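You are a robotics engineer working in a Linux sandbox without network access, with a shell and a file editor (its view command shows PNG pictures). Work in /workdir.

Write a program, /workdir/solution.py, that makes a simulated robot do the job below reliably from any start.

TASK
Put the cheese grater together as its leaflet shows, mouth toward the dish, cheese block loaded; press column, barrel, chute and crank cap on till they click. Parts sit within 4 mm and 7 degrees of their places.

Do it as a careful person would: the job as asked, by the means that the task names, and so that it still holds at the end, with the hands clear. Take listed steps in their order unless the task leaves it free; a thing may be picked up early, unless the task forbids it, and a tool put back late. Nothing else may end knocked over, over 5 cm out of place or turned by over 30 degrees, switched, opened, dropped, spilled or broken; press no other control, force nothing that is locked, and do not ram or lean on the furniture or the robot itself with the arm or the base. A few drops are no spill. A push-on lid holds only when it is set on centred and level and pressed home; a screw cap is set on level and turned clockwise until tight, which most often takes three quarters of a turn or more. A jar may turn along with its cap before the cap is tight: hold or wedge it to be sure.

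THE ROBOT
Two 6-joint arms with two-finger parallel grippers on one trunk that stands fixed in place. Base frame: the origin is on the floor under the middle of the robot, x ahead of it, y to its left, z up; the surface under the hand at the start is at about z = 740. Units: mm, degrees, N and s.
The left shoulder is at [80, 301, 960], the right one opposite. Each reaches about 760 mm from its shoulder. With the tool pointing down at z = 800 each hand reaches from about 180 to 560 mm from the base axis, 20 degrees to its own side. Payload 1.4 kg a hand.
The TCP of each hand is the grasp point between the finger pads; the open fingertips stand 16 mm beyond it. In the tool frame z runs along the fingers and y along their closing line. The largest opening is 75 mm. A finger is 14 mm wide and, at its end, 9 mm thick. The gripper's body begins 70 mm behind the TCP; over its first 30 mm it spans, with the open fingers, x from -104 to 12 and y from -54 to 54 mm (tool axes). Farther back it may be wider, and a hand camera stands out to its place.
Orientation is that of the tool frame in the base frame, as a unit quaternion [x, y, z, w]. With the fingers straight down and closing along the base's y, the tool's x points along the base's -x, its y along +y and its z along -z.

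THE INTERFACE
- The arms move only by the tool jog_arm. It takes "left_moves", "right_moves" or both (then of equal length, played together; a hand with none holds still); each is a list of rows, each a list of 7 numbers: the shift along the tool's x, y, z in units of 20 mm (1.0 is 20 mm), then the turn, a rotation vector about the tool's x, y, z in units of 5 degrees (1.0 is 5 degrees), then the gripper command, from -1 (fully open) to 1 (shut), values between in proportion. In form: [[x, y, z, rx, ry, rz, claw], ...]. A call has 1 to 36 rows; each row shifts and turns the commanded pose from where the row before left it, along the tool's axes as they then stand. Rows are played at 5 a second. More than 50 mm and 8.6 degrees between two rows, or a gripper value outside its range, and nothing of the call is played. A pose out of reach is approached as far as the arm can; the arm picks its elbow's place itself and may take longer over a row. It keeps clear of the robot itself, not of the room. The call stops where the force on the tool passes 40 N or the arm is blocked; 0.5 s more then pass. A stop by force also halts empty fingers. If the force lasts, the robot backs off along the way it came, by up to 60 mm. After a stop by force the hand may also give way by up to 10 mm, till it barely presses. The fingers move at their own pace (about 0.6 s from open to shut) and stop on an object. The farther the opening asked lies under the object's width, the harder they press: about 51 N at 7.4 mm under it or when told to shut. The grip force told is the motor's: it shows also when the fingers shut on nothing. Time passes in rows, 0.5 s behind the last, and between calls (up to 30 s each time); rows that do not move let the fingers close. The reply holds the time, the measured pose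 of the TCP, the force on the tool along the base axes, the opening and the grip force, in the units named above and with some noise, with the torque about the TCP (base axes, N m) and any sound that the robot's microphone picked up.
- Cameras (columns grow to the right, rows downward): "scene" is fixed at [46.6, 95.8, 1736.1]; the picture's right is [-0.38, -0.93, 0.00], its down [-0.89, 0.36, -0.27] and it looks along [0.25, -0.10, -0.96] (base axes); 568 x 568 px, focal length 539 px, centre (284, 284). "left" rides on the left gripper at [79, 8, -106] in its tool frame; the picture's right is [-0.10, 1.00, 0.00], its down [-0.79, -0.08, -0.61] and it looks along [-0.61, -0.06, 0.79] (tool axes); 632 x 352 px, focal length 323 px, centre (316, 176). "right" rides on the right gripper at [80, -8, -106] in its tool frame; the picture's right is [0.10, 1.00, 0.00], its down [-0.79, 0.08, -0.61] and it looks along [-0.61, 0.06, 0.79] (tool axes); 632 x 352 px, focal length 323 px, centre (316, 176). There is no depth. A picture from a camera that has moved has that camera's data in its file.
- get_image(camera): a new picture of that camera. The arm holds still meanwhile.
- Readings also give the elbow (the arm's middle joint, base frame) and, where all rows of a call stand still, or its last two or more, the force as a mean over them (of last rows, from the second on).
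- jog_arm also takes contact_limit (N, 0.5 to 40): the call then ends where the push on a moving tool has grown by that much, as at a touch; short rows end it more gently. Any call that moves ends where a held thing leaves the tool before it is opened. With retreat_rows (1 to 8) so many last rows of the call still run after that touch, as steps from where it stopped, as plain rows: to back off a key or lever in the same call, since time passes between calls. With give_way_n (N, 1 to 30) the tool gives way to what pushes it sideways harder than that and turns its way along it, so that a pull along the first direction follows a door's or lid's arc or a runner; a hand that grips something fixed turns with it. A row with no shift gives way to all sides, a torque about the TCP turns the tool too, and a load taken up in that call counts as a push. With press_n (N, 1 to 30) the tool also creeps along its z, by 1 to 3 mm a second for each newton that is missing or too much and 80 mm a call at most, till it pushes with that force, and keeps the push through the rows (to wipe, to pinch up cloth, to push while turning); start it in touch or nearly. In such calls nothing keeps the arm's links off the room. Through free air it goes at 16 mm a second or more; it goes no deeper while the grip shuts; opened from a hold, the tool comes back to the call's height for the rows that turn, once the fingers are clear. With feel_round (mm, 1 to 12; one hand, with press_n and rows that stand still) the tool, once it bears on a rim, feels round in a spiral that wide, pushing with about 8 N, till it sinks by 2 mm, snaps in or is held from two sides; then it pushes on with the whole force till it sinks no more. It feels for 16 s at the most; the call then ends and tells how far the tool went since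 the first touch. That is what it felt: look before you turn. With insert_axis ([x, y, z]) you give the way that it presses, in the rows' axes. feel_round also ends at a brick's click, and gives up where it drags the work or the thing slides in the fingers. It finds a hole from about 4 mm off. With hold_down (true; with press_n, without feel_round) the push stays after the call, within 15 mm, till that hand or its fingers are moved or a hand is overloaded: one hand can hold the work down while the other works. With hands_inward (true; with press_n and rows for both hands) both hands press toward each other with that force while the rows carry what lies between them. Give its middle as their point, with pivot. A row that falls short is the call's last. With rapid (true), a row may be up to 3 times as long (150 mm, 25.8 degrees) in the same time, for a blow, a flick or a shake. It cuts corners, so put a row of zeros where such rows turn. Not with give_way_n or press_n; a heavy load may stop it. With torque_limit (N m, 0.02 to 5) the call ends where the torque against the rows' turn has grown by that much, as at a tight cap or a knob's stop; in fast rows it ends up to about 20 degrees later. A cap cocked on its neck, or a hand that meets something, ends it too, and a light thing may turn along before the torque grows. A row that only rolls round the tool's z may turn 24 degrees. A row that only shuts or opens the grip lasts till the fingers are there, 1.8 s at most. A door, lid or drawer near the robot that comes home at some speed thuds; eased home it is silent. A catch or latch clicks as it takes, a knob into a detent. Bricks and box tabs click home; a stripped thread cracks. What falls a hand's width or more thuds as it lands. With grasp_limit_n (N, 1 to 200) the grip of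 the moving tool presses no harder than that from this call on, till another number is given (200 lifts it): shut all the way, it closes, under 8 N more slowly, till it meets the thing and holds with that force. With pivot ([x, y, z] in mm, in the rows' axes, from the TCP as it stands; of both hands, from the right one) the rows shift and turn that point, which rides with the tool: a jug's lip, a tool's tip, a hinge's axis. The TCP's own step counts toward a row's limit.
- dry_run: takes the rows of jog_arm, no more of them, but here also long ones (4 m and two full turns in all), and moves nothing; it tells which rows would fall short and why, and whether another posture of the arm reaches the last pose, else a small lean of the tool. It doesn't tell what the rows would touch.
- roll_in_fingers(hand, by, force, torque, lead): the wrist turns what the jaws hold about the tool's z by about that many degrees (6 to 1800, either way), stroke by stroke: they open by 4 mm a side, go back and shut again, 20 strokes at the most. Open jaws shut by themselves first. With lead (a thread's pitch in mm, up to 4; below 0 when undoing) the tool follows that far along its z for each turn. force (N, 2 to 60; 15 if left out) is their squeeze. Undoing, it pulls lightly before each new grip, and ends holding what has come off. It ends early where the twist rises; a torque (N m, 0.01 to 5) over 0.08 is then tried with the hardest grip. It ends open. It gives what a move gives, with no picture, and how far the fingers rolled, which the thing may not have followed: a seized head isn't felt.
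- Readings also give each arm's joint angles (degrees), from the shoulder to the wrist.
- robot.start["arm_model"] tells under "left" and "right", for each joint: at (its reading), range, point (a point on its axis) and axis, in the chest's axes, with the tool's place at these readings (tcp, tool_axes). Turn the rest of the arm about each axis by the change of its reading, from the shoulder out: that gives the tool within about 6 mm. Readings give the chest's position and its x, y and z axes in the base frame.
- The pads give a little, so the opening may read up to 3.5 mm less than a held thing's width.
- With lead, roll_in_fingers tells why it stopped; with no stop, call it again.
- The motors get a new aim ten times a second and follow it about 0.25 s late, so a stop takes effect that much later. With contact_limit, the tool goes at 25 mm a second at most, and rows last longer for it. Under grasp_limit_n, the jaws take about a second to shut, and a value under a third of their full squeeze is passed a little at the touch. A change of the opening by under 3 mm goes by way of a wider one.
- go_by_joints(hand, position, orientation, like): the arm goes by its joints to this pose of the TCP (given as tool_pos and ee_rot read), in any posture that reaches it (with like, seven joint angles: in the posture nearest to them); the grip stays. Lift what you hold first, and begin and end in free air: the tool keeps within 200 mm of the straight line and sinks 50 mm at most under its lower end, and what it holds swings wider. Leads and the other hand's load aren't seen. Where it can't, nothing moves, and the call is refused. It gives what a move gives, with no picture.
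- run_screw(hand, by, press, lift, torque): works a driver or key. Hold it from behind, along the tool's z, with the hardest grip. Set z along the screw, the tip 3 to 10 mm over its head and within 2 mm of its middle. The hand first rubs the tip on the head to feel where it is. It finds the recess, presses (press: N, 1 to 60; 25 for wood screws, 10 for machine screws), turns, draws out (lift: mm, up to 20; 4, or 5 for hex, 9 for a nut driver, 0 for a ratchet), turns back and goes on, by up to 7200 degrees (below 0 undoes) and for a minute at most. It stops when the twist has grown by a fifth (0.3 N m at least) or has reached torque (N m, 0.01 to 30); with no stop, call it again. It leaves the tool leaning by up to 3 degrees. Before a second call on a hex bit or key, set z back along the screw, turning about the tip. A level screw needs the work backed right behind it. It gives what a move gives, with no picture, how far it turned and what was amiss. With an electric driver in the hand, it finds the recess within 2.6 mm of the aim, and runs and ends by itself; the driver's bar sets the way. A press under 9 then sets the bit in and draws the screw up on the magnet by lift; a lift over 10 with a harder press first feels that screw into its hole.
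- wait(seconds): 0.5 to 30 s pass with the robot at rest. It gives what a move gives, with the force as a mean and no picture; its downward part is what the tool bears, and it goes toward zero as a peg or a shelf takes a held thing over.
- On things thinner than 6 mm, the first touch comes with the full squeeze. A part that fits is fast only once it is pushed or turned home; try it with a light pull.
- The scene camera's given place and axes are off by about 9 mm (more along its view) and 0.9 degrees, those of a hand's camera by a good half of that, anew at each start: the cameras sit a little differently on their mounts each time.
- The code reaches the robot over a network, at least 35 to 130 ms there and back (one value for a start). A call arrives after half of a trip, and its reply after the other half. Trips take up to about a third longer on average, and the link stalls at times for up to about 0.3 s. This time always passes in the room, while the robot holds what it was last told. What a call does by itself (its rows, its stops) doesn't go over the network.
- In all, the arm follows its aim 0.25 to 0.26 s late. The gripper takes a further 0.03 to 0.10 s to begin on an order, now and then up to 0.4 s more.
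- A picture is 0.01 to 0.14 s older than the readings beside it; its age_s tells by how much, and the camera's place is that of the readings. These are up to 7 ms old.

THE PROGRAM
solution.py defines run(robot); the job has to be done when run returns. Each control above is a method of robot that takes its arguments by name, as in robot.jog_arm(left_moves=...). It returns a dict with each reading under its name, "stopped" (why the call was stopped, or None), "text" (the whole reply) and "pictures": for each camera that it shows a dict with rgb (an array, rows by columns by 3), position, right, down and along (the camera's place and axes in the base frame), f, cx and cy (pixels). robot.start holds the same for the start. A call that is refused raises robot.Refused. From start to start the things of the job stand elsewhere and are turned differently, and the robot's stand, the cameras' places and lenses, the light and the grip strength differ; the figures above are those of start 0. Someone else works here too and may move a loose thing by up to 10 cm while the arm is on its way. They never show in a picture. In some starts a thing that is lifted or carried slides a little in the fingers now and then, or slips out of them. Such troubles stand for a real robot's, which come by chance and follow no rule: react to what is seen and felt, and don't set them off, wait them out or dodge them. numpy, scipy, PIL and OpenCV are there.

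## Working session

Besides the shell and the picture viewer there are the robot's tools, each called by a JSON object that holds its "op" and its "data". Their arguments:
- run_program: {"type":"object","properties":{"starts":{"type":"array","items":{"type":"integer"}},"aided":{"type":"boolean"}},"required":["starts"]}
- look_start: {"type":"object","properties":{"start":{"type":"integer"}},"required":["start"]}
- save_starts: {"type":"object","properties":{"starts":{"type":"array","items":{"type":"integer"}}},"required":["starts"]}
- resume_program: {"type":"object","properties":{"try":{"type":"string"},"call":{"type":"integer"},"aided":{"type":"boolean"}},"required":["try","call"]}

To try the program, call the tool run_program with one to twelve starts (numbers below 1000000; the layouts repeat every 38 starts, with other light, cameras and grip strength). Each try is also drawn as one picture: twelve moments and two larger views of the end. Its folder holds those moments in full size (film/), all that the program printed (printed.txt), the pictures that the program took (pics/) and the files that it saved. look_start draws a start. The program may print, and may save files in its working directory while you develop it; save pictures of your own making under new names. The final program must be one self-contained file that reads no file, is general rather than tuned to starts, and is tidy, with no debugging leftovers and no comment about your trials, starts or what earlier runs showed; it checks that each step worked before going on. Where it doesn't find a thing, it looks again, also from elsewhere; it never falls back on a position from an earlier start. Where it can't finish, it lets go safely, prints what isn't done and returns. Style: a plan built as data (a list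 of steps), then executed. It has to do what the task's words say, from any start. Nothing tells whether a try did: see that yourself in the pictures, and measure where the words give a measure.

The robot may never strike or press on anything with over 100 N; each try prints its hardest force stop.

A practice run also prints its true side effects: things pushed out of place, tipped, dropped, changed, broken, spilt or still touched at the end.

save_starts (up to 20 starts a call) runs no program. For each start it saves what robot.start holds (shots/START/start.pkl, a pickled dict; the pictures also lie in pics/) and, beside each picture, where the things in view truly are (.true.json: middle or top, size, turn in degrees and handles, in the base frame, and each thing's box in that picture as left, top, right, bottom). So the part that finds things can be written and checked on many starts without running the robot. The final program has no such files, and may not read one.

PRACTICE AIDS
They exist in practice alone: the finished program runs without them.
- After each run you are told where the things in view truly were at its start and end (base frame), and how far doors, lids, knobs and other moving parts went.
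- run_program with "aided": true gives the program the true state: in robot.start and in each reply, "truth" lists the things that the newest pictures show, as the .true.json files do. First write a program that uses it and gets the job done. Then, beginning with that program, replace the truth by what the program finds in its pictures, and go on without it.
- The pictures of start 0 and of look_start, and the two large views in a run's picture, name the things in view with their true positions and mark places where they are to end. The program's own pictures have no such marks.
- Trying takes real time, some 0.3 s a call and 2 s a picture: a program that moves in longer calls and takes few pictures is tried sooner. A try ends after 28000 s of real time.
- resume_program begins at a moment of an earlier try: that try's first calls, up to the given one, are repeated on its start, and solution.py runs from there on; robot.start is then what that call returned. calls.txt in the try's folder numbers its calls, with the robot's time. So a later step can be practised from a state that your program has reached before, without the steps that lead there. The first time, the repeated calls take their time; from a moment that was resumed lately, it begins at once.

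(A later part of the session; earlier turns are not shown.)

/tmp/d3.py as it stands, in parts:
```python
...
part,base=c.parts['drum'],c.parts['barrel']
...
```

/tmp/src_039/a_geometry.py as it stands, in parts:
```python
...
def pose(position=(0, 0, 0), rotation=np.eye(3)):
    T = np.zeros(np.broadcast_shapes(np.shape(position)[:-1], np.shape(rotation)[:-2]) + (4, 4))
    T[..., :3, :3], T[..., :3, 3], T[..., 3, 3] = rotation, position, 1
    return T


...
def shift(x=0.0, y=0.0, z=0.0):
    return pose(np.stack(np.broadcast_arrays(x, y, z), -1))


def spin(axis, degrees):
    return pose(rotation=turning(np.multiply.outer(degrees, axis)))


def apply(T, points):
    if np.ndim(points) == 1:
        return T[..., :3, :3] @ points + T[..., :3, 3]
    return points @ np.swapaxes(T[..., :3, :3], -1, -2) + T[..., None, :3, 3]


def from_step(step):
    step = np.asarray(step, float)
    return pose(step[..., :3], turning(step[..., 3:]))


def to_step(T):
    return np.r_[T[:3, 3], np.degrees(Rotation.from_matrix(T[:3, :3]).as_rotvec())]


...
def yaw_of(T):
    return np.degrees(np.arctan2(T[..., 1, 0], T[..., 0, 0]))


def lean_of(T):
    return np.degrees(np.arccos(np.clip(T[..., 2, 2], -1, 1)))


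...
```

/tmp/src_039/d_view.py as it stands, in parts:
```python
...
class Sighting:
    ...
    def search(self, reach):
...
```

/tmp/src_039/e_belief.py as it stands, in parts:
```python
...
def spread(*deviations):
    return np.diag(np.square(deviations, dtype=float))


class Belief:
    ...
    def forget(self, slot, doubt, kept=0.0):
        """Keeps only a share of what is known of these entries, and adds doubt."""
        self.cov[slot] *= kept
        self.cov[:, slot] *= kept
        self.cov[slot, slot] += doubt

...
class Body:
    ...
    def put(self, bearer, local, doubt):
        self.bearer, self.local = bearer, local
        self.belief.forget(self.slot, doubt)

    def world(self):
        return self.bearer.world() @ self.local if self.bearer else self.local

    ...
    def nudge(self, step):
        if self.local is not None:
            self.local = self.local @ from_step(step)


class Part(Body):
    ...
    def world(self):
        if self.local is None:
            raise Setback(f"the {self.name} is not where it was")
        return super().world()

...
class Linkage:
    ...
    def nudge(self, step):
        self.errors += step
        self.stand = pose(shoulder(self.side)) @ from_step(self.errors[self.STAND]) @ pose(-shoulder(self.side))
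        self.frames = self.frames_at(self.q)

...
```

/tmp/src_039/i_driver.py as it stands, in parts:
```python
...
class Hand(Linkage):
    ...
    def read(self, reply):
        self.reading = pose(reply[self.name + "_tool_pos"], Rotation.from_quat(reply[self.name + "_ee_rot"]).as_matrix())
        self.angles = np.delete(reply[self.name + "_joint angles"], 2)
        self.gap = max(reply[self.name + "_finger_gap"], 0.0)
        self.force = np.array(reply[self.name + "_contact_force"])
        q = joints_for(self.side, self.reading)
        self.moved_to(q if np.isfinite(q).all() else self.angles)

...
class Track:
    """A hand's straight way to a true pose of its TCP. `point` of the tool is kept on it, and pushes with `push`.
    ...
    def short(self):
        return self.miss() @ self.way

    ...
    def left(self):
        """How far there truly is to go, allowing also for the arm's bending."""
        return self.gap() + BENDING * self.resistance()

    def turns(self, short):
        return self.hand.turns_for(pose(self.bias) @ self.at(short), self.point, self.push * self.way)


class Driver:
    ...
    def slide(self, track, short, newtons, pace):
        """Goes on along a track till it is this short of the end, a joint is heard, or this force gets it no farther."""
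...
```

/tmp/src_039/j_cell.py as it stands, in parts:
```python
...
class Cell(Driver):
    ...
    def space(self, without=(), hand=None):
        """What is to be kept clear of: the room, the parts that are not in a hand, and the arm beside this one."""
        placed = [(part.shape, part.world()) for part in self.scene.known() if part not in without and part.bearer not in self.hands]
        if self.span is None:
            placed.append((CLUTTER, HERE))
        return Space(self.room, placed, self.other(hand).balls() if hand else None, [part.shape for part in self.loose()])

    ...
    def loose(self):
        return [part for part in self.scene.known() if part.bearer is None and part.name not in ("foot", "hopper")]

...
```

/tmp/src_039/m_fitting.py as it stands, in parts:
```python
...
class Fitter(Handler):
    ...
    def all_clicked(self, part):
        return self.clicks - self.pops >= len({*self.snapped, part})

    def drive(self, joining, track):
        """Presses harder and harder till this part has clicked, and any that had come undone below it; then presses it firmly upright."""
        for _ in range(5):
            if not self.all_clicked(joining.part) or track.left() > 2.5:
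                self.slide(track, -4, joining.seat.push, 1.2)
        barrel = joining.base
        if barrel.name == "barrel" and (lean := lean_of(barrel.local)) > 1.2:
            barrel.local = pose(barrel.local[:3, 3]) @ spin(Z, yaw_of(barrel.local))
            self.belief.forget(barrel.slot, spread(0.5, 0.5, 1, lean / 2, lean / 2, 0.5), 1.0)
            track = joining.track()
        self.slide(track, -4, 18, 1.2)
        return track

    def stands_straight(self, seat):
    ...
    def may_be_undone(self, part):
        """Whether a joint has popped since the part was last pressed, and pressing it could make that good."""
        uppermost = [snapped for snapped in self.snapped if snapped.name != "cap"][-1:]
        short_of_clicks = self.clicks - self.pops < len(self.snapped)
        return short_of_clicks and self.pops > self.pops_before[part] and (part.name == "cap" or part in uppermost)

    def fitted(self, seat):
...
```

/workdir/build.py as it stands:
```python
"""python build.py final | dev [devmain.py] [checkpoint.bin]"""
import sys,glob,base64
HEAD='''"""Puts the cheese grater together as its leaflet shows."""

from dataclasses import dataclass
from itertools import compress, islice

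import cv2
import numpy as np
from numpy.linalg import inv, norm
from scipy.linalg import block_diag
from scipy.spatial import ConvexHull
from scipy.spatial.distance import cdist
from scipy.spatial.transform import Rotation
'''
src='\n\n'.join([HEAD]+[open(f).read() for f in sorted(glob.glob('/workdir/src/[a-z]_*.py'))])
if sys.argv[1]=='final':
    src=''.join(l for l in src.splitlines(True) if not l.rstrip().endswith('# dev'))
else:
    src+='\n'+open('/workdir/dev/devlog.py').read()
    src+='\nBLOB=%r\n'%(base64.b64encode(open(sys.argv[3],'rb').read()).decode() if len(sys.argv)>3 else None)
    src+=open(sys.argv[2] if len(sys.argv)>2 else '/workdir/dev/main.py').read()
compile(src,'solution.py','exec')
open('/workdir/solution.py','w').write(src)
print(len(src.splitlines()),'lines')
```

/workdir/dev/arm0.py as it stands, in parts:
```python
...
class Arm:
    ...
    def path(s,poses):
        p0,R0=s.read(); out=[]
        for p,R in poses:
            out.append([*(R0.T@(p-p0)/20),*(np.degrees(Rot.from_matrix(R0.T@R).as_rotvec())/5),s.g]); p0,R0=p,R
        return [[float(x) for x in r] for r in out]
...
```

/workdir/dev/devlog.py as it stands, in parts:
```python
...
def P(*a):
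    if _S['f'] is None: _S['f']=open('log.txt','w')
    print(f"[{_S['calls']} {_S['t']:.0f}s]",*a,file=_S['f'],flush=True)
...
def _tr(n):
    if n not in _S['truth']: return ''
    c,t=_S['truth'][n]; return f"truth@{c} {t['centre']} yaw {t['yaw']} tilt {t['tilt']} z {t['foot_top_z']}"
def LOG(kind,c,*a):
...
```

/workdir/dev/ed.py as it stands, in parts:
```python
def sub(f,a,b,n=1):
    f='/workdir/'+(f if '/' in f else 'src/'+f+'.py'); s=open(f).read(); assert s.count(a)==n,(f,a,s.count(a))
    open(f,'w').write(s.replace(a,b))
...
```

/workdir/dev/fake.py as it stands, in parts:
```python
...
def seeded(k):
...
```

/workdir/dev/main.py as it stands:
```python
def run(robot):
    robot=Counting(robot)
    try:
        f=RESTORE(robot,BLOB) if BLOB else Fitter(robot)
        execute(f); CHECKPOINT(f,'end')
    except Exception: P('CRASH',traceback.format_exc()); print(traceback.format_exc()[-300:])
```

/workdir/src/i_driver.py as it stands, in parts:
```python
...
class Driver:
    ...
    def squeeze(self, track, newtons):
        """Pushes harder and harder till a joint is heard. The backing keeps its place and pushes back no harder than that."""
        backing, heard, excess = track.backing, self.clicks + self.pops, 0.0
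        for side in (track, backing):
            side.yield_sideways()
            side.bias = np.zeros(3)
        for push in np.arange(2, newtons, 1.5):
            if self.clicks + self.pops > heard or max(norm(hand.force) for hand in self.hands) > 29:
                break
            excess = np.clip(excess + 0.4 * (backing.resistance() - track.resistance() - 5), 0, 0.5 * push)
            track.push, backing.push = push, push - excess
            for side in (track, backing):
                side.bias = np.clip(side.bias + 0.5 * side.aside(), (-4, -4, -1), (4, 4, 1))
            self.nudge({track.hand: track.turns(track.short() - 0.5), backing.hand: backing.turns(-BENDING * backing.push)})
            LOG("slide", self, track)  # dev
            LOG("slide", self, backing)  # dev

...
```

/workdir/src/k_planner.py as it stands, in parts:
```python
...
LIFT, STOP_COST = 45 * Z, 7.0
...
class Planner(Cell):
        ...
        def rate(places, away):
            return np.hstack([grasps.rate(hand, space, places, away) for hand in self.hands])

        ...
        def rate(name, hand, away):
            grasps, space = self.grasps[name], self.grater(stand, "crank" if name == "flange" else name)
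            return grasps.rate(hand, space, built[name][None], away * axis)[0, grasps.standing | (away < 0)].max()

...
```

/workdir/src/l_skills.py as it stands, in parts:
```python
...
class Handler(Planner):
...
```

```bash
cd /workdir; sed -n '/^\[88[6-9] /,/^\[89[6] /p' runs/039_start320/log.txt | cut -c1-220 | head -30; for s in 320 321; do grep 'SEATED' runs/039_start$s/log.txt | cut -c1-250 | head -8; done; echo; for f in runs/03[5679]_*/log.txt; do grep -B3 -A3 'heard: pop' $f | grep -q . && { echo $f; awk '/STEP/{s=$0} /PRESS/{p=$0} /heard: pop/{print "   ",substr(s,1,50),"|",substr(p,1,110)}' $f; }; done
```

```text
[886 1215s]  jog l 3 sum [-0.4 -3.  -0.7 -1.2  0.1 -1.7] at [522.8  86.8 927.8] F [6.1 1.1 4.3] gap 40.1  
[886 1215s]   feel short 6.9 left 7.2 res 4.4 drag 1.6 want [-1.  -0.8 -0. ] at [ 0.3 -1.3 -0. ] F [6.1 1.1 4.3] 0.5
[887 1216s]  jog l 2 sum [ 6.8 -4.  -0.7  1.6  0.8 -0.1] at [523.8  89.6 927.2] F [-3.3  0.1  1.3] gap 40.1  
[887 1216s]   feel short 6.2 left 6.2 res 1.2 drag 2.0 want [-1.4  0.2  0. ] at [1.3 1.6 0. ] F [-3.3  0.1  1.3] 0.4
[888 1218s]  jog l 4 sum [-6.3 -3.6  2.9  2.8 -1.8  1.8] at [519.6  86.9 926.6] F [-3.5  0.   0.1] gap 40.1  
[888 1218s]   feel short 5.6 left 5.6 res 0.0 drag 0.3 want [-1.   1.1  0. ] at [-3.2 -1.2  0. ] F [-3.5  0.   0.1] 0.5
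[889 1219s]  jog l 3 sum [ 6.   8.  -3.  -0.4  1.5  2.1] at [522.1  89.9 925.6] F [-6.4  1.2 -0.4] gap 40.1  
[889 1219s]   feel short 4.6 left 4.6 res -0.5 drag 0.1 want [-0.2  1.6  0. ] at [-0.6  2.1  0.1] F [-6.4  1.2 -0.4] 0.7
[890 1220s]  jog l 2 sum [-0.3  2.5 -0.1 -0.8 -0.1  0.8] at [522.7  89.9 921.8] F [ 5.6 -1.9  2. ] gap 40.1  
[890 1220s]    text: heard: snap
[890 1220s]   slide l short 0.8 left 0.8 push 2.0 res 2.1 side [-1.   0.3  0. ] F [ 5.6 -1.9  2. ] lag [-0.  -0.1 -0.1  0.2  1.  -0.6]
[891 1221s]  jog l 2 sum [ 2.6 -2.8  3.1  0.9 -0.1 -0.8] at [522.8  89.8 920.6] F [-5.7  1.2 -0.3] gap 40.1  
[891 1221s]   slide l short -0.4 left -0.4 push 1.0 res -0.4 side [-0.   0.1  0. ] F [-5.7  1.2 -0.3] lag [-0.   0.4 -0.5  1.   0.8 -0.5]
[891 1221s] PRESS engaged chute left -0.4 [ 1.8 -0.4 -0.4 -0.  -0.1 -2.4] F [-5.7  1.2 -0.3] clicks 4 0
[892 1223s]  jog l 6 sum [-3.6  0.4 -2.3 -3.1 -3.1 -1.1] at [521.5  92.  921. ] F [ 6.4 -0.7  3.5] gap 40.1  
[892 1223s]    text: heard: pop
[892 1223s]   slide l short -0.1 left 0.0 push 0.0 res 3.5 side [-0.2  0.9 -0. ] F [ 6.4 -0.7  3.5] lag [-0.1 -0.4  0.7 -0.9 -0.4  0.2]
[892 1223s] PRESS finished chute left 0.0 [ 1.  -0.6 -0.1  0.2  0.3  0.2] F [ 6.4 -0.7  3.5] clicks 4 1
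[893 1224s]  jog l 2 sum [ 0.4 -0.2  0.   0.1  0.2 -0. ] at [521.6  91.9 921.1] F [ 5.3 -0.8  2.3] gap 40.1  
[893 1224s]  jog r 2 sum [-1.  -0.5  0.8  0.3 -0.1  0.2] at [ 249.7 -296.  1075.9] F [1.5 0.3 2.3] gap 74.4  
[894 1225s]  jog l 2 sum [ 0.3 -0.2  0.   0.1  0.2 -0.1] at [521.7  91.2 921.1] F [-8.6  2.1 -4.3] gap 40.1  
[894 1225s]  jog r 2 sum [-0.6 -0.6  0.   0.2 -0.2  0.2] at [ 249.8 -296.1 1075.7] F [0.6 0.1 1.1] gap 74.4  
[895 1226s]  jog l 2 sum [-0.8 -0.5  0.3  0.2  0.1 -0.1] at [520.8  90.5 921.3] F [ 4.3 -0.3  1.2] gap 40.1  
[895 1226s]  jog r 2 sum [-0.3 -0.6  0.   0.1 -0.1  0.2] at [ 249.9 -297.3 1075.9] F [-0.1  0.7 -0.8] gap 74.4  
[896 1227s]  jog l 2 sum [-0.6 -0.4  0.6  0.1 -0.   0.1] at [520.5  90.1 921.3] F [ 6.9 -0.9  3.4] gap 40.1  
[234 332s] SEATED dish True False [ 0.6  0.9  0.5 -0.3  0.8 -0. ] truth@234 [535.0, 167.0, 770.0] yaw -20.0 tilt 0 z [753.0, 788.0] | truth@234 [533.0, 131.0, 758.0] yaw -92.0 tilt 0 z [740.0, 776.0]
[349 475s] SEATED column True True [ 0.8 -0.5  0.1 -0.2  1.3 -0.4] truth@349 [531.0, 86.0, 793.0] yaw -92.0 tilt 0 z [758.0, 827.0] | truth@349 [533.0, 131.0, 758.0] yaw -92.0 tilt 0 z [740.0, 776.0]
[428 577s] SEATED barrel True True [-1.2 -0.2  1.7 -0.7 -1.   0.6] truth@428 [531.0, 92.0, 856.0] yaw -92.0 tilt 2 z [812.0, 901.0] | truth@428 [533.0, 131.0, 758.0] yaw -92.0 tilt 0 z [740.0, 776.0]
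[618 844s] SEATED drum True False [-0.1  0.5 -0.4  0.3 -0.4  0.1] truth@618 [531.0, 83.0, 861.0] yaw -3.0 tilt 90 z [830.0, 891.0] | truth@618 [531.0, 90.0, 857.0] yaw -92.0 tilt 1 z [813.0, 900.0]
[751 1031s] SEATED crank True False [ 0.   0.2 -0.9  0.2 -1.9 -0.4] truth@751 [530.0, 36.0, 834.0] yaw 84.0 tilt 93 z [796.0, 871.0] | truth@751 [531.0, 82.0, 861.0] yaw -101.0 tilt 92 z [832.0, 889.0]
[832 1136s] SEATED cap True True [-0.6 -0.  -2.1 -0.1  0.4  0. ] truth@832 [530.0, 36.0, 860.0] yaw -5.0 tilt 91 z [847.0, 873.0] | truth@832 [532.0, 82.0, 861.0] yaw -55.0 tilt 91 z [833.0, 889.0]
[902 1234s] SEATED chute True True [-0.3  0.2  0.2  0.4  0.1 -1.6] truth@902 [531.0, 87.0, 914.0] yaw -91.0 tilt 0 z [892.0, 935.0] | truth@902 [531.0, 91.0, 856.0] yaw -90.0 tilt 0 z [813.0, 899.0]
[939 1285s] SEATED cap True True [-0.2 -0.1  1.5  0.1  1.4  0. ] truth@939 [534.0, 38.0, 860.0] yaw 5.0 tilt 90 z [847.0, 874.0] | truth@939 [531.0, 85.0, 860.0] yaw 84.0 tilt 90 z [833.0, 888.0]
[142 185s] SEATED dish True False [-0.3 -1.5  0.8 -0.3 -0.1  0. ] truth@142 [425.0, 81.0, 770.0] yaw 1.0 tilt 0 z [753.0, 788.0] | truth@142 [410.0, 115.0, 758.0] yaw 113.0 tilt 0 z [740.0, 776.0]
[216 279s] SEATED column True True [-0.  -0.4  0.9  0.   0.5  0.6] truth@216 [392.0, 156.0, 793.0] yaw 113.0 tilt 0 z [758.0, 827.0] | truth@216 [410.0, 115.0, 758.0] yaw 113.0 tilt 0 z [740.0, 776.0]
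[328 416s] SEATED barrel True True [ 0.1 -1.1  1.5 -0.7  0.5  0.1] truth@328 [394.0, 152.0, 856.0] yaw 112.0 tilt 0 z [813.0, 899.0] | truth@328 [410.0, 115.0, 758.0] yaw 113.0 tilt 0 z [740.0, 776.0]
[720 973s] SEATED drum True False [ 0.9  0.  -1.2  0.1  1.5  0. ] truth@720 [391.0, 160.0, 861.0] yaw -151.0 tilt 91 z [829.0, 892.0] | truth@720 [393.0, 153.0, 857.0] yaw 112.0 tilt 1 z [813.0, 900.0]
[870 1186s] SEATED crank True False [0.3 0.7 1.7 1.9 0.5 1.5] truth@870 [371.0, 200.0, 833.0] yaw -106.0 tilt 98 z [794.0, 872.0] | truth@870 [390.0, 160.0, 861.0] yaw -146.0 tilt 92 z [829.0, 892.0]
[993 1340s] SEATED cap True True [-0.1 -0.3  0.5  0.8 -1.4  0. ] truth@993 [373.0, 203.0, 860.0] yaw 10.0 tilt 91 z [848.0, 872.0] | truth@993 [391.0, 160.0, 861.0] yaw -129.0 tilt 91 z [831.0, 890.0]
[1060 1433s] SEATED chute True True [ 0.1  2.9  2.1 -3.2 -0.8 -0.7] truth@1060 [391.0, 156.0, 914.0] yaw -68.0 tilt 1 z [892.0, 935.0] | truth@1060 [393.0, 152.0, 856.0] yaw 113.0 tilt 1 z [813.0, 899.0]
[1144 1532s] SEATED cap True True [ 1.6 -1.  -1.  -0.9 -1.   0. ] truth@1144 [374.0, 201.0, 860.0] yaw 22.0 tilt 90 z [848.0, 873.0] | truth@1144 [392.0, 158.0, 860.0] yaw 21.0 tilt 90 z [832.0, 889.0]

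runs/035_start246/log.txt
    [541 749s] STEP put the cap in its place clicks 2- | [612 844s] PRESS engaged cap left 1.5 [-0.2  2.3  1.3 -0.6 -0.1  0.2] F [-1.2  4.3  0. ] clicks 2 0
    [691 941s] STEP put the cap in its place clicks 3- | [743 1012s] PRESS engaged cap left 1.1 [ 0.6 -0.2  1.1 -0.5 -0.2  0.4] F [-3.5  0.9 -0.9] clicks 3 1
runs/035_start254/log.txt
    [748 983s] STEP put the chute in its place clicks  | [790 1043s] PRESS touched chute left 6.5 [-0.1  0.7  5.8 -0.7  0.1  0.6] F [3.  2.  7.7] clicks 3 0
runs/035_start260/log.txt
    [725 962s] STEP put the chute in its place clicks  | [770 1024s] PRESS touched chute left 6.1 [ 0.8  1.3  5.1  0.3  0.2 -0.3] F [ 0.7 -0.4  9.1] clicks 3 0
runs/036_start291/log.txt
    [700 920s] STEP put the chute in its place clicks  | [740 977s] PRESS touched chute left 5.4 [-1.5  0.6  4.5 -0.1  0.4  0.1] F [ 2.2 -0.7  9. ] clicks 3 0
runs/037_start277/log.txt
    [1087 1458s] STEP put the cap in its place clicks  | [1142 1528s] PRESS touched cap left 9.1 [ 0.1 -0.5  8.2 -0.1 -0.1  0.1] F [-1.4  4.7  1.8] clicks 2 0
runs/037_start279/log.txt
    [767 1042s] STEP put the chute in its place clicks | [842 1133s] PRESS touched chute left 5.9 [ 0.  -0.1  4.9 -0.2 -0.2  0.1] F [ 1.3 -0.6  8.9] clicks 3 0
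runs/039_start320/log.txt
    [832 1136s] STEP put the chute in its place clicks | [891 1221s] PRESS engaged chute left -0.4 [ 1.8 -0.4 -0.4 -0.  -0.1 -2.4] F [-5.7  1.2 -0.3] clicks 4 0
    [902 1234s] STEP put the cap in its place clicks 4 | [896 1227s] PRESS relaxed chute left 0.2 [-0.8  0.5  0.1  0.3  0.2 -0. ] F [ 6.9 -0.9  3.4] clicks 4 1
    [939 1285s] STEP put the cap in its place clicks 5 | [931 1277s] PRESS relaxed cap left 0.9 [ 0.8  0.3  0.9  0.1 -0.8 -0.2] F [2.5 0.5 1.4] clicks 5 2
runs/039_start321/log.txt
    [993 1340s] STEP put the chute in its place clicks | [1039 1402s] PRESS engaged chute left -0.8 [-0.6  1.3 -0.9  0.2  0.1 -2.3] F [-2.3  0.9  2.9] clicks 4 0
```

```bash
cd /workdir; sed -n '/^\[1004 /,/^\[1051 /p' runs/039_start320/log.txt | grep 'slide' | cut -c1-105 | paste - - | sed 's/  */ /g; s/\[[0-9]* [0-9]*s\] slide//2' | cut -c1-200 | head -50; echo; sed -n '/^\[869 /,/^\[913 /p' runs/039_start312/log.txt | grep 'slide' | cut -c1-105 | paste - - | sed 's/  */ /g' | cut -c1-200 | head -40
```

```text
[1004 1374s] slide l short -1.3 left -1.2 push 0.0 res 3.3 side [-0.2 -0. 0.9] F [-4.3 3.1 -0.8] lag	 l short -1.8 left -1.8 push 0.0 res 1.7 side [-0.2 -0. 1. ] F [-0.3 1.7 0. ] lag
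[1006 1376s] slide l short -2.5 left -2.4 push 1.0 res 3.4 side [-2.8 -0.1 -1. ] F [-5.1 3.2 -1.3] lag	 l short -2.6 left -2.6 push 0.0 res 2.6 side [-0.3 -0. 1.1] F [-2.1 2.5 -0.9] lag
[1008 1378s] slide l short -2.8 left -2.7 push 1.0 res 3.3 side [-0.3 -0. 1.1] F [-1.5 3.2 0.2] lag	 l short -2.8 left -2.8 push 1.0 res 2.4 side [ 0.2 -0. 1.3] F [1.6 2.5 0.5] lag [ 
[1010 1380s] slide r short 1.1 left 1.3 push 2.0 res 3.9 side [-1.6 -0.1 0.6] F [-3.8 -4.1 2.8] lag [	 l short -0.4 left -0.2 push 2.0 res 3.9 side [-0.4 -0. 0.1] F [-4.4 3.7 -0.4] lag
[1011 1381s] slide r short -0.3 left 0.6 push 3.5 res 4.7 side [ 1.7 0.1 -0.4] F [ 2.3 -4.6 -0.7] lag 	 l short 0.3 left 0.6 push 3.5 res 4.5 side [-0.4 -0. 0.2] F [-2.2 4.4 -0.2] lag [
[1012 1382s] slide r short -2.1 left -0.2 push 5.0 res 8.3 side [0.1 0. 0.1] F [-4.3 -8.6 3.6] lag [ 	 l short 0.6 left 1.0 push 5.0 res 5.1 side [-0.5 -0. 0.7] F [-3.1 5. -0.8] lag [
[1013 1383s] slide r short -3.4 left -1.1 push 6.5 res 9.1 side [-0.5 -0. -1.4] F [-4.1 -9.3 0.6] lag	 l short 1.0 left 1.3 push 6.5 res 4.6 side [1.3 0. 2.3] F [6.2 4.8 1.2] lag [ 0.5 -
[1014 1384s] slide r short -4.7 left -1.7 push 8.0 res 9.9 side [-0.7 -0. -1. ] F [ -3.1 -10.1 4. ] 	 l short 1.1 left 1.8 push 8.0 res 7.7 side [-2.3 -0.1 -0.9] F [-4.7 7.5 -0.6] lag [
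[1015 1385s] slide r short -6.0 left -3.5 push 9.5 res 11.1 side [-0.3 0. -1.7] F [ -1.5 -11.2 2.3]	 l short 0.5 left 1.2 push 9.5 res 7.5 side [-0.1 -0. 2.5] F [5.7 7.7 2.1] lag [ 0.
[1016 1386s] slide r short -8.0 left -6.1 push 11.0 res 12.6 side [-0. 0. -3.1] F [ 1.3 -12.5 -0.9	 l short -0.5 left 0.3 push 11.0 res 8.2 side [-0.7 -0. 2.2] F [ 7.9 8.5 -0.1] lag
[1017 1388s] slide r short -9.5 left -6.9 push 12.5 res 13.5 side [ 0.8 0.1 -3.3] F [ 3.1 -13.4 0.5	 l short -0.3 left 0.9 push 12.5 res 10.9 side [-1.3 -0.1 1.6] F [-8.1 10.6 -3.9] la
[1022 1393s] slide r short -6.6 left -2.4 push 2.0 res 4.7 side [ 0.3 0. -1. ] F [ 0.5 -4.7 -1.6] lag	 l short 3.7 left 3.9 push 2.0 res 4.0 side [-0.7 -0. 0.2] F [-5.9 3.7 2.3] lag [
[1023 1394s] slide r short -7.2 left -2.8 push 3.5 res 8.1 side [-0.9 -0. -0.6] F [-4.4 -8.4 3. ] lag	 l short 3.0 left 3.6 push 3.5 res 6.2 side [-1.8 -0.1 -0. ] F [-7.5 5.9 0.8] lag [
[1024 1395s] slide r short -8.0 left -4.4 push 5.0 res 8.6 side [-0.4 -0. -0.8] F [-1.1 -8.7 2.1] lag	 l short 2.3 left 2.7 push 5.0 res 5.5 side [-2.3 -0.1 0.8] F [5.2 5.7 2.9] lag [ 0.
[1025 1396s] slide r short -9.1 left -4.7 push 6.5 res 12.9 side [-0.1 -0. -0.5] F [ -5.1 -13.2 3.7]	 l short 2.1 left 2.8 push 6.5 res 7.3 side [-2.2 -0.1 1. ] F [6.2 7.5 2. ] lag [ 0.
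[1026 1397s] slide r short -9.4 left -5.7 push 8.0 res 11.1 side [ 0.4 0. -1.6] F [ 0.9 -11.1 0.8]	 l short 1.6 left 2.4 push 8.0 res 7.7 side [-1.8 -0.1 0.6] F [6.9 8. 1.5] lag [ 0.
[1027 1398s] slide r short -10.5 left -6.0 push 9.5 res 14.2 side [ 1.1 0.1 -1.1] F [ -2.3 -14.4 3. 	 l short 1.7 left 2.8 push 9.5 res 9.7 side [-1.1 -0. 0.7] F [-1.1 9.7 0. ] lag [
[1028 1399s] slide r short -12.3 left -6.1 push 11.0 res 16.6 side [ 1.1 0.1 -1.6] F [ -4.5 -16.9 5.	 l short 3.0 left 4.1 push 11.0 res 9.9 side [-1.1 -0. 0.8] F [ 2.2 10. 1.3] lag 
[1029 1400s] slide r short -12.8 left -7.3 push 12.5 res 15.4 side [ 1. 0.1 -2.2] F [ 0.6 -15.4 0.	 l short 2.3 left 3.5 push 12.5 res 10.8 side [-1.2 -0.1 0.8] F [ 2.6 10.9 1. ] lag
[1030 1401s] slide r short -13.8 left -7.9 push 14.0 res 18.3 side [ 1.4 0.1 -3.3] F [ -0.6 -18.3 -1.	 l short 1.9 left 3.5 push 14.0 res 13.2 side [-1.4 -0.1 1. ] F [-5.9 13. -1.5] lag
[1031 1402s] slide r short -15.3 left -8.8 push 15.5 res 21.7 side [ 0.7 0.1 -2.5] F [ -6.7 -22.2 5.	 l short 2.0 left 3.6 push 15.5 res 12.9 side [-2.3 -0.1 1.9] F [ 2.2 13. 0.9] lag
[1036 1408s] slide r short -10.3 left -4.3 push 2.0 res 5.2 side [ 0.1 0. -0.3] F [ 1.8 -5.1 -1.7] la	 l short 5.3 left 5.6 push 2.0 res 5.0 side [-1.1 -0. 0.5] F [-6.7 4.7 2.1] lag [
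[1037 1409s] slide r short -11.2 left -5.4 push 3.5 res 9.9 side [1. 0. 0.4] F [ -3.3 -10.1 2.7] la	 l short 4.4 left 4.7 push 3.5 res 4.6 side [-1.2 -0.1 0.8] F [1.9 4.6 4.5] lag [ 0.
[1038 1410s] slide r short -11.3 left -5.8 push 5.0 res 11.2 side [0.7 0. 0.2] F [ -5.7 -11.6 3.2] l	 l short 3.5 left 4.2 push 5.0 res 7.3 side [-1.3 -0.1 0.6] F [3.7 7.4 2.6] lag [ 0.
[1039 1411s] slide r short -12.4 left -6.4 push 6.5 res 13.2 side [0.6 0. 0.2] F [ -6.3 -13.6 4.4] l	 l short 3.6 left 4.4 push 6.5 res 8.1 side [-1.3 -0.1 0.8] F [4.4 8.3 2.4] lag [ 0.
[1040 1412s] slide r short -12.8 left -7.4 push 8.0 res 13.0 side [ 0.2 0. -0. ] F [ -2.5 -13.2 3.3	 l short 2.9 left 3.8 push 8.0 res 8.0 side [-1. -0. 0.8] F [6. 8.2 3. ] lag [ 0.
[1041 1414s] slide r short -13.8 left -8.2 push 9.5 res 15.7 side [ 1.4 0.1 -0.2] F [ -5.6 -16.1 4.5	 l short 2.5 left 3.6 push 9.5 res 10.0 side [-0.6 -0. 0.7] F [ 6.1 10.2 2.7] lag 
[1042 1414s] slide r short -14.4 left -7.8 push 11.0 res 18.3 side [ 1.8 0.1 -0.3] F [ -5.5 -18.7 3.	 l short 2.8 left 4.2 push 11.0 res 11.6 side [-0.6 -0. 0.6] F [-5.7 11.4 0.6] lag
[1043 1416s] slide r short -15.6 left -8.8 push 12.5 res 19.7 side [ 1.7 0.1 -0.9] F [ -8.8 -20.2 3.	 l short 2.9 left 4.3 push 12.5 res 12.1 side [-0.8 -0. 0.8] F [-1.6 12. 1.9] lag
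[1044 1417s] slide r short -16.6 left -9.9 push 14.0 res 20.9 side [ 1.4 0.1 -1.1] F [ -7.3 -21.4 4.	 l short 2.4 left 4.0 push 14.0 res 13.4 side [-1.4 -0.1 0.3] F [ 4.7 13.6 2.1] lag
[1045 1418s] slide r short -17.8 left -11.1 push 15.5 res 22.7 side [ 1.5 0.1 -1.3] F [ -8.7 -23.3 5	 l short 2.0 left 3.7 push 15.5 res 13.4 side [-1.9 -0.1 1.1] F [ 6.8 13.7 3.4] lag
[1046 1419s] slide r short -19.0 left -12.1 push 17.0 res 24.9 side [ 1.1 0.1 -1.3] F [ -7.3 -25.4 5	 l short 1.3 left 3.5 push 17.0 res 17.0 side [-2.3 -0.1 1.7] F [-3.4 16.9 -0.1] lag
[1047 1420s] slide r short -20.8 left -13.4 push 18.5 res 26.7 side [ 2.1 0.1 -2. ] F [ -8.4 -27.3 6	 l short 1.6 left 3.7 push 18.5 res 16.2 side [-3.5 -0.2 1.9] F [ 0.7 16.2 1.3] lag

[869 1097s] slide r short 0.2 left 0.8 push 2.0 res 6.3 side [0.9 0.6 2.6] F [ 8. -1.7 -1. ] lag [ 0.4	[870 1098s] slide r short -0.5 left 0.3 push 2.0 res 6.7 side [1.2 0.9 2.2] F [ 8.8 -1.6 -1. ] la
[870 1098s] slide l short 0.2 left 0.2 push 2.0 res 0.8 side [ 0.8 0.6 -0.3] F [1.3 2. 0.3] lag [ 0.1	[871 1099s] slide r short -0.9 left -0.3 push 3.5 res 6.8 side [0.8 0.6 1.9] F [ 5.7 -4.1 -2.2] la
[871 1099s] slide l short -0.5 left 0.0 push 3.5 res 6.8 side [-0.4 -0.3 -0.3] F [-5.3 4.5 -1.4] lag [	[872 1100s] slide r short -1.4 left -0.8 push 5.0 res 4.5 side [0.8 0.6 1.9] F [ 0.8 -5. -1.4] la
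[872 1100s] slide l short -0.1 left 0.3 push 5.0 res 6.2 side [-0.1 -0.1 0.2] F [-3.7 4.9 4.3] lag [	[873 1101s] slide r short -1.3 left -0.6 push 6.5 res 6.5 side [0.8 0.5 2. ] F [ 2.7 -6.1 -2.2] lag
[873 1101s] slide l short -0.8 left 0.1 push 6.5 res 9.7 side [ 0.2 0.1 -0.4] F [-4.1 9.1 2.6] lag [	[874 1102s] slide r short -1.9 left -0.8 push 8.0 res 6.1 side [0.4 0.2 2. ] F [-1.1 -8.5 -1.9] lag
[874 1102s] slide l short -0.9 left 0.6 push 8.0 res 13.6 side [ 0.3 0.2 -0.1] F [-8.4 10.6 5.3] lag 	[875 1103s] slide r short -2.2 left -0.7 push 9.5 res 9.5 side [0.4 0.3 2. ] F [ 6. -7.3 -0.5] lag
[875 1103s] slide l short -1.0 left 0.5 push 8.7 res 13.0 side [-0.3 -0.2 0.7] F [-9.6 9. 3.5] lag 	[876 1104s] slide r short -3.0 left -2.2 push 11.0 res 8.2 side [0.4 0.3 2.1] F [ 1.1 -9.6 -0.4] lag
[876 1104s] slide l short -1.3 left -0.4 push 11.0 res 9.5 side [-0.3 -0.2 -0. ] F [-5.1 8.1 0.4] lag	[877 1105s] slide r short -3.7 left -2.1 push 12.5 res 13.7 side [0.2 0.1 2.8] F [11.8 -8.1 0. ] l
[877 1105s] slide l short -1.5 left 0.0 push 12.5 res 13.7 side [-0.3 -0.3 -0.6] F [-8.9 10.5 -0.6] lag	[883 1111s] slide r short -1.4 left -0.9 push 2.0 res -0.6 side [ 0.6 0.5 -0.7] F [-1.8 -0.6 -0.
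[883 1111s] slide l short 0.2 left 0.5 push 2.0 res 5.6 side [-0.2 -0.1 1.2] F [-4.6 3.5 2.8] lag [-	[884 1112s] slide r short -3.1 left -3.1 push 3.5 res 3.1 side [1.2 0.9 0.7] F [ 3.7 -1. -1. ] lag 
[884 1112s] slide l short -0.7 left -0.6 push 3.5 res 3.9 side [0.8 0.6 0.7] F [-0.4 4.6 -0.5] lag [-0	[885 1113s] slide r short -4.1 left -4.0 push 5.0 res 3.4 side [1. 0.8 0.3] F [ 2.1 -2.7 -0.4] la
[885 1113s] slide l short -0.6 left -0.2 push 5.0 res 5.9 side [0.2 0.2 0.7] F [-5.7 3. -0.1] lag [-0	[886 1114s] slide r short -5.4 left -4.7 push 6.5 res 7.4 side [0.7 0.6 0.4] F [ 6.4 -4.3 -0.9] la
[886 1114s] slide l short -0.7 left -0.3 push 6.5 res 6.3 side [ 0.5 0.4 -0.4] F [-2. 6.4 -1.9] lag 	[887 1115s] slide r short -5.8 left -5.2 push 8.0 res 3.9 side [0.3 0.3 0.5] F [-3. -7.3 0.1] lag [
[887 1115s] slide l short -0.9 left 0.4 push 8.0 res 12.5 side [0.3 0.2 0.2] F [-8.4 9.3 0.7] lag [ 0	[888 1116s] slide r short -5.9 left -5.6 push 9.5 res 4.7 side [0.4 0.3 0.5] F [-2.3 -7.8 -0.7] la
[888 1116s] slide l short -1.0 left -0.1 push 8.3 res 9.7 side [ 0.1 0.1 -0.2] F [-5.9 7.7 -1.2] lag 	[889 1117s] slide r short -6.4 left -5.7 push 11.0 res 5.5 side [0.5 0.3 0.8] F [-1.8 -8.4 -0.8] l
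[889 1117s] slide l short -1.4 left 0.3 push 10.0 res 14.6 side [-0.4 -0.3 0.1] F [-11.9 9.2 1.9] 	[890 1118s] slide r short -7.3 left -6.1 push 12.5 res 10.6 side [0.1 0. 1.1] F [ 5.1 -9.4 -0.5] lag 
[890 1118s] slide l short -1.1 left -0.2 push 10.1 res 9.2 side [0.1 0.1 0.7] F [-4.7 7.9 2.8] lag [ 	[891 1119s] slide r short -7.9 left -6.3 push 14.0 res 11.1 side [0.1 0.1 1.2] F [ 3.9 -11.1 0. ] 
[891 1119s] slide l short -1.8 left 0.3 push 14.0 res 17.6 side [ 0.1 0.1 -0.2] F [-12.2 12.8 0.2] 	[892 1120s] slide r short -8.6 left -6.1 push 15.5 res 15.9 side [-0. -0.1 0.4] F [ 11.1 -11.4 -1.9]
[892 1120s] slide l short -2.0 left 0.5 push 15.1 res 19.8 side [ 0. 0. -0.3] F [-14.2 14. 2.1] 	[896 1124s] slide r short -4.6 left -4.1 push 2.0 res 2.8 side [-0.3 -0.2 0.2] F [ 3.3 -1. 0.4] lag 
[896 1124s] slide l short 0.6 left 0.6 push 2.0 res 0.7 side [0.1 0. 1. ] F [-0.5 0.5 1.4] lag [ 0. 	[897 1125s] slide r short -5.2 left -5.2 push 3.5 res 2.8 side [-0.7 -0.5 -0.1] F [ 0.1 -3.5 0.9] l
[897 1125s] slide l short -0.6 left 0.0 push 3.5 res 7.1 side [0.1 0.1 0.2] F [-5.2 5. -0.8] lag [ 0.	[898 1126s] slide r short -5.7 left -5.3 push 5.0 res 5.6 side [-0.2 -0.2 0.5] F [ 3.8 -4.2 1.9] l
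[898 1126s] slide l short -0.5 left -0.3 push 5.0 res 4.8 side [0. 0. 0.2] F [-2.3 4.3 -0.3] lag [ 0	[899 1127s] slide r short -6.5 left -5.6 push 6.5 res 8.8 side [1.2 0.8 2.7] F [ 9.3 -3.9 -0.4] lag
[899 1127s] slide l short -0.7 left -0.3 push 6.5 res 6.1 side [ 0.1 0. -0.1] F [-4.4 4.4 -2.9] lag 	[900 1128s] slide r short -6.9 left -5.8 push 8.0 res 10.4 side [0.9 0.6 2.4] F [ 9.8 -5.4 -2.6] la
[900 1128s] slide l short -1.0 left -0.9 push 8.0 res 4.1 side [-0. 0. -0.7] F [-2.2 3.6 -3.9] lag 	[901 1129s] slide r short -8.0 left -7.1 push 9.5 res 9.2 side [1.1 0.8 2.6] F [ 3.6 -8.9 -0.8] lag 
[901 1129s] slide l short -1.1 left -0.4 push 9.5 res 8.1 side [ 0.3 0.2 -0.2] F [-4.6 6.7 0.4] lag 	[902 1130s] slide r short -8.2 left -6.9 push 11.0 res 7.4 side [0.9 0.6 2.8] F [-0.5 -9.8 -0.3] la
[902 1130s] slide l short -1.0 left 0.6 push 11.0 res 14.0 side [ 0. -0. 0.2] F [-10.3 9.7 1.4] 	[903 1131s] slide r short -8.3 left -6.9 push 12.5 res 11.1 side [0.7 0.5 2.4] F [ 6.7 -8.8 -0.7] lag [
[903 1131s] slide l short -1.4 left 0.1 push 12.1 res 13.3 side [ 0.1 0.1 -0.2] F [-8.1 10.6 -0.9] lag	[904 1132s] slide r short -8.5 left -6.5 push 14.0 res 11.9 side [0.7 0.4 2.6] F [ 4.2 -11.8 -1.4
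[904 1132s] slide l short -1.4 left 0.6 push 14.0 res 17.2 side [0.2 0.2 0.4] F [-10.7 13.3 6.5] lag	[905 1133s] slide r short -9.3 left -8.2 push 15.5 res 9.8 side [0.7 0.4 2.7] F [ -0.6 -12.9 -1.3] 
[905 1133s] slide l short -2.2 left 0.1 push 15.5 res 18.5 side [ 0.1 0.1 -0.2] F [-12.4 13.7 3.7] 	[906 1134s] slide r short -9.9 left -7.9 push 17.0 res 15.4 side [0.6 0.4 2.2] F [ 10.1 -11.6 -1.7] 
[906 1134s] slide l short -2.3 left 0.1 push 15.8 res 19.2 side [ 0.1 0.1 -0.5] F [-11.9 15.1 0.9] 	[907 1135s] slide r short -10.3 left -7.8 push 18.5 res 16.2 side [0.5 0.3 3.1] F [ 9.4 -13.2 -1.6] 
[907 1135s] slide l short -2.4 left 0.5 push 18.0 res 23.0 side [ 0.4 0.3 -0.1] F [-14.2 18. 7.3] 	[908 1136s] slide r short -10.9 left -8.0 push 20.0 res 19.1 side [0.3 0.1 3.4] F [ 12.5 -14.5 1.4] l
[908 1136s] slide l short -2.9 left 0.4 push 19.0 res 25.3 side [ 0.3 0.2 -0.6] F [-16.4 19.2 5.5] 	
```

```bash
cd /workdir; cat > /tmp/cs.py <<'E'
import glob,re
import numpy as np
v=[]
for f in sorted(glob.glob('runs/03[35679]_*/log.txt')):
    on=False
    L=open(f).read().splitlines()
    for i,l in enumerate(L):
        if 'PRESS engaged cap' in l: on=True; lefts=[]; snap=False; n=l[:12]
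        elif on and 'heard: snap' in l and not snap:
            snap=True; m=re.search(r'left (-?[\d.]+)',L[i+1]); v.append((min(lefts[0::2] or [9]),f[5:17],n,len(lefts)//2))
        elif on and ' slide ' in l: lefts.append(float(re.search(r'left (-?[\d.]+)',l)[1]))
        elif 'PRESS finished cap' in l or 'SETBACK' in l:
            if on and not snap: print('no snap',f,n,min(lefts[0::2] or [9]))
            on=False
print(len(v)); print(sorted(v)[:12])
E
python /tmp/cs.py; cat > /tmp/rt.py <<'E'
import glob,re
import numpy as np
for f in sorted(glob.glob('runs/03[5679]_*/log.txt')):
    L=open(f).read().splitlines(); out=[]
    for i,l in enumerate(L):
        if 'PRESS engaged chute' in l:
            a=[x for x in L[:i] if ' jog ' in x][-1]; b=[x for x in L[i:] if ' jog ' in x][0]
            p=lambda x:np.array(re.search(r' at \[([^\]]*)',x)[1].split(),float)
            s=np.array(re.search(r'sum \[([^\]]*)',b)[1].split(),float)
            out.append(f'{np.linalg.norm((p(a)-p(b))[:2]):.1f}/{np.linalg.norm(s[3:]):.1f}')
        if 'SEATED chute' in l: out.append('tilt'+','.join(re.findall(r'tilt (\d+)',l)))
    if out: print(f[5:17],*out,'POP'*any('heard: pop' in l for l in L),end=' | ')
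E
python /tmp/rt.py
```

```text
no snap runs/033_start181/log.txt [705 952s] P 9
no snap runs/035_start243/log.txt [752 988s] P 9
no snap runs/035_start246/log.txt [612 844s] P -0.1
no snap runs/035_start246/log.txt [743 1012s]  -0.6
no snap runs/035_start249/log.txt [1165 1474s] 9
no snap runs/035_start262/log.txt [687 911s] P 9
no snap runs/035_start263/log.txt [787 1050s]  9
no snap runs/037_start266/log.txt [676 876s] P 9
no snap runs/039_start312/log.txt [869 1097s]  -8.2
no snap runs/039_start313/log.txt [853 1203s]  9
45
[(-2.6, '036_start282', '[756 1038s] ', 8), (-2.1, '037_start273', '[776 1057s] ', 4), (-2.1, '039_start320', '[815 1119s] ', 5), (-1.5, '033_start180', '[670 890s] P', 7), (-1.1, '039_start329', '[873 1229s] ', 5), (-1.0, '039_start323', '[833 1155s] ', 5), (-0.9, '033_start160', '[1264 1945s]', 4), (-0.9, '039_start332', '[743 1053s] ', 28), (-0.8, '033_start161', '[1025 1313s]', 5), (-0.8, '036_start285', '[838 1143s] ', 5), (-0.5, '036_start271', '[762 1028s] ', 4), (-0.5, '036_start275', '[772 994s] P', 8)]
035_start240 0.8/0.2 tilt1,1  | 035_start241 0.6/0.2 tilt1,1  | 035_start242 8.3/4.4 tilt0,0  | 035_start243 0.9/1.6 tilt0,0  | 035_start246 2.9/2.5 tilt0,0 POP | 035_start249 0.6/0.3 tilt0,0  | 035_start254 1.8/0.8 tilt1,1 POP | 035_start259 2.7/4.5 tilt0,0  | 035_start260 1.1/0.3 tilt1,1 POP | 035_start262 0.0/0.1 tilt1,1  | 035_start263 1.0/0.2 tilt0,0  | 036_start267 3.7/3.3 tilt0,0  | 036_start271 0.6/0.1 tilt0,0  | 036_start274 3.4/2.5 tilt0,0  | 036_start275 4.0/3.3 tilt1,1  | 036_start282 0.5/0.1 tilt0,0  | 036_start283 1.2/0.5 tilt0,0  | 036_start285 2.7/1.8 tilt1,1  | 036_start291 0.9/0.2 tilt0,0 POP | 036_start294 2.1/1.1 tilt0,0  | 036_start296 0.9/0.7 tilt0,0  | 037_start266 0.3/0.1 tilt0,0  | 037_start268 0.2/0.7 tilt0,0  |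 037_start269 3.5/4.2 tilt0,0  | 037_start270 2.0/3.5 tilt1,1  | 037_start272 0.6/0.1 tilt0,0  | 037_start273 1.0/0.2 tilt0,0  | 037_start276 3.2/3.6 tilt0,0  | 037_start277 3.8/3.6 tilt0,0 POP | 037_start278 0.9/0.2 tilt0,0  | 037_start279 0.6/0.1 tilt0,0 POP | 037_start288 1.4/1.4 tilt0,0  | 037_start299 0.3/0.1 tilt1,1  | 039_start312 3.1/2.6 tilt0,0  | 039_start313 0.1/0.2 tilt0,0  | 039_start320 2.6/4.5 tilt0,0 tilt1,1 POP | 039_start321 3.6/4.1 tilt1,1 POP | 039_start323 1.3/2.0 tilt0,0  | 039_start326 2.5/1.2 tilt0,0  | 039_start329 0.8/0.1 tilt0,0  | 039_start332 0.6/0.3 tilt0,0  | 039_start334 2.8/4.2 tilt1,1  | 039_start337 0.2/0.5 tilt0,0  | 039_start349 0.0/0.0 tilt1,1  | 
```

```bash
cd /workdir; python - <<'E'
exec(open('/workdir/dev/ed.py').read())
sub('m_fitting','''    def drive(self, joining, track):
        """Presses harder and harder till this part has clicked, and any that had come undone below it; then presses it firmly upright."""
        for _ in range(5):
            if not self.all_clicked(joining.part) or track.left() > 2.5:
                self.slide(track, -4, joining.seat.push, 1.2)
        barrel = joining.base
        if barrel.name == "barrel" and (lean := lean_of(barrel.local)) > 1.2:
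            barrel.local = pose(barrel.local[:3, 3]) @ spin(Z, yaw_of(barrel.local))
            self.belief.forget(barrel.slot, spread(0.5, 0.5, 1, lean / 2, lean / 2, 0.5), 1.0)
            track = joining.track()
        self.slide(track, -4, 18, 1.2)
        return track
''','''    def press_home(self, joining, track):
        """Presses harder and harder till this part has clicked, and any that had come undone below it."""
        for _ in range(5):
            if not self.all_clicked(joining.part) or track.left() > 2.5:
                self.slide(track, -4, joining.seat.push, 1.2)

    def straighten(self, barrel, track):
        """Brings a leaning barrel upright, half a degree at a time, by the part that is held on it."""
        leaning, lean, pops = barrel.world(), lean_of(barrel.local), self.pops
        barrel.local = pose(barrel.local[:3, 3]) @ spin(Z, yaw_of(barrel.local))
        self.belief.forget(barrel.slot, spread(0.5, 0.5, 1, lean / 2, lean / 2, 0.5), 1.0)
        step = leaning @ from_step(to_step(inv(leaning) @ barrel.world()) * 0.5 / lean) @ inv(leaning)
        for _ in range(int(2 * lean - 0.3)):
            if self.pops == pops:
                track.end, track.push = step @ track.end, 5
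                self.nudge({track.hand: track.turns(track.short())})
                LOG("slide", self, track)  # dev

    def drive(self, joining, track):
        """Presses the part home, and then firmly upright."""
        self.press_home(joining, track)
        pops = self.pops
        if joining.base.name == "barrel" and lean_of(joining.base.local) > 1.2:
            LOG("STRAIGHTEN", self, lean_of(joining.base.local), _tr("barrel"))  # dev
            self.straighten(joining.base, track)
        self.slide(track, -4, 18, 1.2)
        if self.pops > pops:
            self.press_home(joining, track)
        return track
''')
sub('m_fitting','''        """Whether a joint has popped since the part was last pressed, and pressing it could make that good."""
        uppermost = [snapped for snapped in self.snapped if snapped.name != "cap"][-1:]
        short_of_clicks = self.clicks - self.pops < len(self.snapped)
        return short_of_clicks and self.pops > self.pops_before[part] and (part.name == "cap" or part in uppermost)
''','''        """Whether a joint has popped open, and this is the next part to press again: first the uppermost one, then the cap."""
        caps = [snapped for snapped in self.snapped if snapped.name == "cap"]
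        uppermost = [snapped for snapped in self.snapped if snapped not in caps][-1:]
        unpressed = [snapped for snapped in uppermost + caps if self.pops > self.pops_before[snapped]]
        return self.clicks - self.pops < len(self.snapped) and part in unpressed[:1]
''')
sub('i_driver','''            if self.clicks + self.pops > heard or max(norm(hand.force) for hand in self.hands) > 29:''','''            if self.clicks + self.pops > heard or track.left() < -5 or max(norm(hand.force) for hand in self.hands) > 29:''')
sub('i_driver','''        """Pushes harder and harder till a joint is heard. The backing keeps its place and pushes back no harder than that."""''','''        """Pushes harder and harder till a joint is heard or the end is well passed. The backing keeps its place, and pushes no harder."""''')
E
grep -n "pops_before" src/*; sed -n '/def complete/,/def leave/p' src/m_fitting.py
```

```text
src/m_fitting.py:19:        self.seated, self.snapped, self.pops_before = set(), [], {}
src/m_fitting.py:201:        unpressed = [snapped for snapped in uppermost + caps if self.pops > self.pops_before[snapped]]
src/m_fitting.py:255:        self.pops_before[part] = self.pops
    def complete(self, joining, track):
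        """Takes an engaged part home, leaves it there and looks how it sits."""
        seat, part = joining.seat, joining.part
        self.pops_before[part] = self.pops
        try:
            track = getattr(self, seat.finish)(joining, track)
        except Setback:
            if track.left() > 3.5 and self.clicks == joining.clicks and part not in self.snapped:
                raise
        LOG("press", self, joining, "finished")  # dev
        self.relax(*self.hands)
        LOG("press", self, joining, "relaxed")  # dev
        if seat.push and part not in self.snapped:
            if self.has_snapped(joining, track):
                self.snapped.append(part)
            elif seat.part == "cap":
                raise Setback("the cap did not click")
        self.leave(joining, track.short() * (seat.part != "cheese"))
        self.confirm(seat)
        LOG("seated", self, part, joining.at)  # dev

    def leave(self, joining, short):
```

```bash
cd /workdir; cat > dev/sab2.py <<'E'
_sd=Handler.set_down; _V={}
def sd2(s,hand,there):
    v=_V.setdefault('v',int(abs(sum(s.robot.start['left_tool_pos'])+sum(s.robot.start['right_tool_pos']))*10)%3)
    if v==0 or _V.get('done'): return _sd(s,hand,there)
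    part=hand.held; mid=apply(there,part.shape.middle)
    for victim in sorted(s.loose(),key=lambda p:norm(p.world()[:2,3]-mid[:2])):
        t=pose(np.r_[apply(victim.world(),victim.shape.middle)[:2]-mid[:2],0])@there
        if victim.name not in ('cap','crank') and hand.move.grasps.rate(hand,s.space([part,victim]),t[None],LIFT*2)[0,hand.move.index]>12: break
    else: return _sd(s,hand,there)
    _V['done']=1; P('SABOTAGE block',v,part.name,'on',victim.name); sp=s.space
    if v==2: s.space=lambda without=(),hand=None: sp([*without,victim],hand)
    try: _sd(s,hand,t)
    finally:
        if v==2: del s.space
Handler.set_down=sd2
E
cat dev/sab2.py dev/main.py > /tmp/sab2main.py; python build.py dev /tmp/sab2main.py; python dev/lint.py | tail -6; export OMP_NUM_THREADS=1 OPENBLAS_NUM_THREADS=1; (FK=a timeout 500 python dev/fake.py 0 2 4 > /tmp/fa.txt 2>&1 &) ; FK=b timeout 500 python dev/fake.py 1 ; FK=b timeout 500 python dev/fake.py 10;  cat /tmp/fa.txt; grep -h 'SABOT\|SETBACK' /tmp/fk[ab]/log.txt | cut -c1-200
python - <<'E'
import sys; sys.path.insert(0,'/workdir/dev'); sys.argv=['x']
from fake import *
f=seeded(0); h=f.hands[0]; b=f.parts['barrel']; b.put(f.parts['foot'],shift(41,0,71.6)@spin(X,2.2),spread(1,1,1,1,1,1))
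t=Track(h,h.world(),-Z,np.zeros(3)); was=t.end; f.straighten(b,t); print(to_step(inv(was)@t.end),lean_of(b.local))
E
```

```text
2755 lines
unused local PATCH {'robot'}
unused local hides {'_eye'}
unused local persistent_id {'s'}
unused local reducer_override {'s'}
unused local persistent_load {'s'}
long [1024, 1191, 1583, 1856, 2645, 2652, 2681, 2686, 2694, 2700, 2702, 2704, 2706, 2710, 2726, 2729, 2742]
the grater is put together
1 calls 463 secs 43
the grater is put together
10 calls 431 secs 54
the grater is put together
0 calls 484 secs 35
[204 0s] SABOTAGE block 1 crank on pusher
[-5.1  0.   2.9  0.   2.   0. ] 0.0
```

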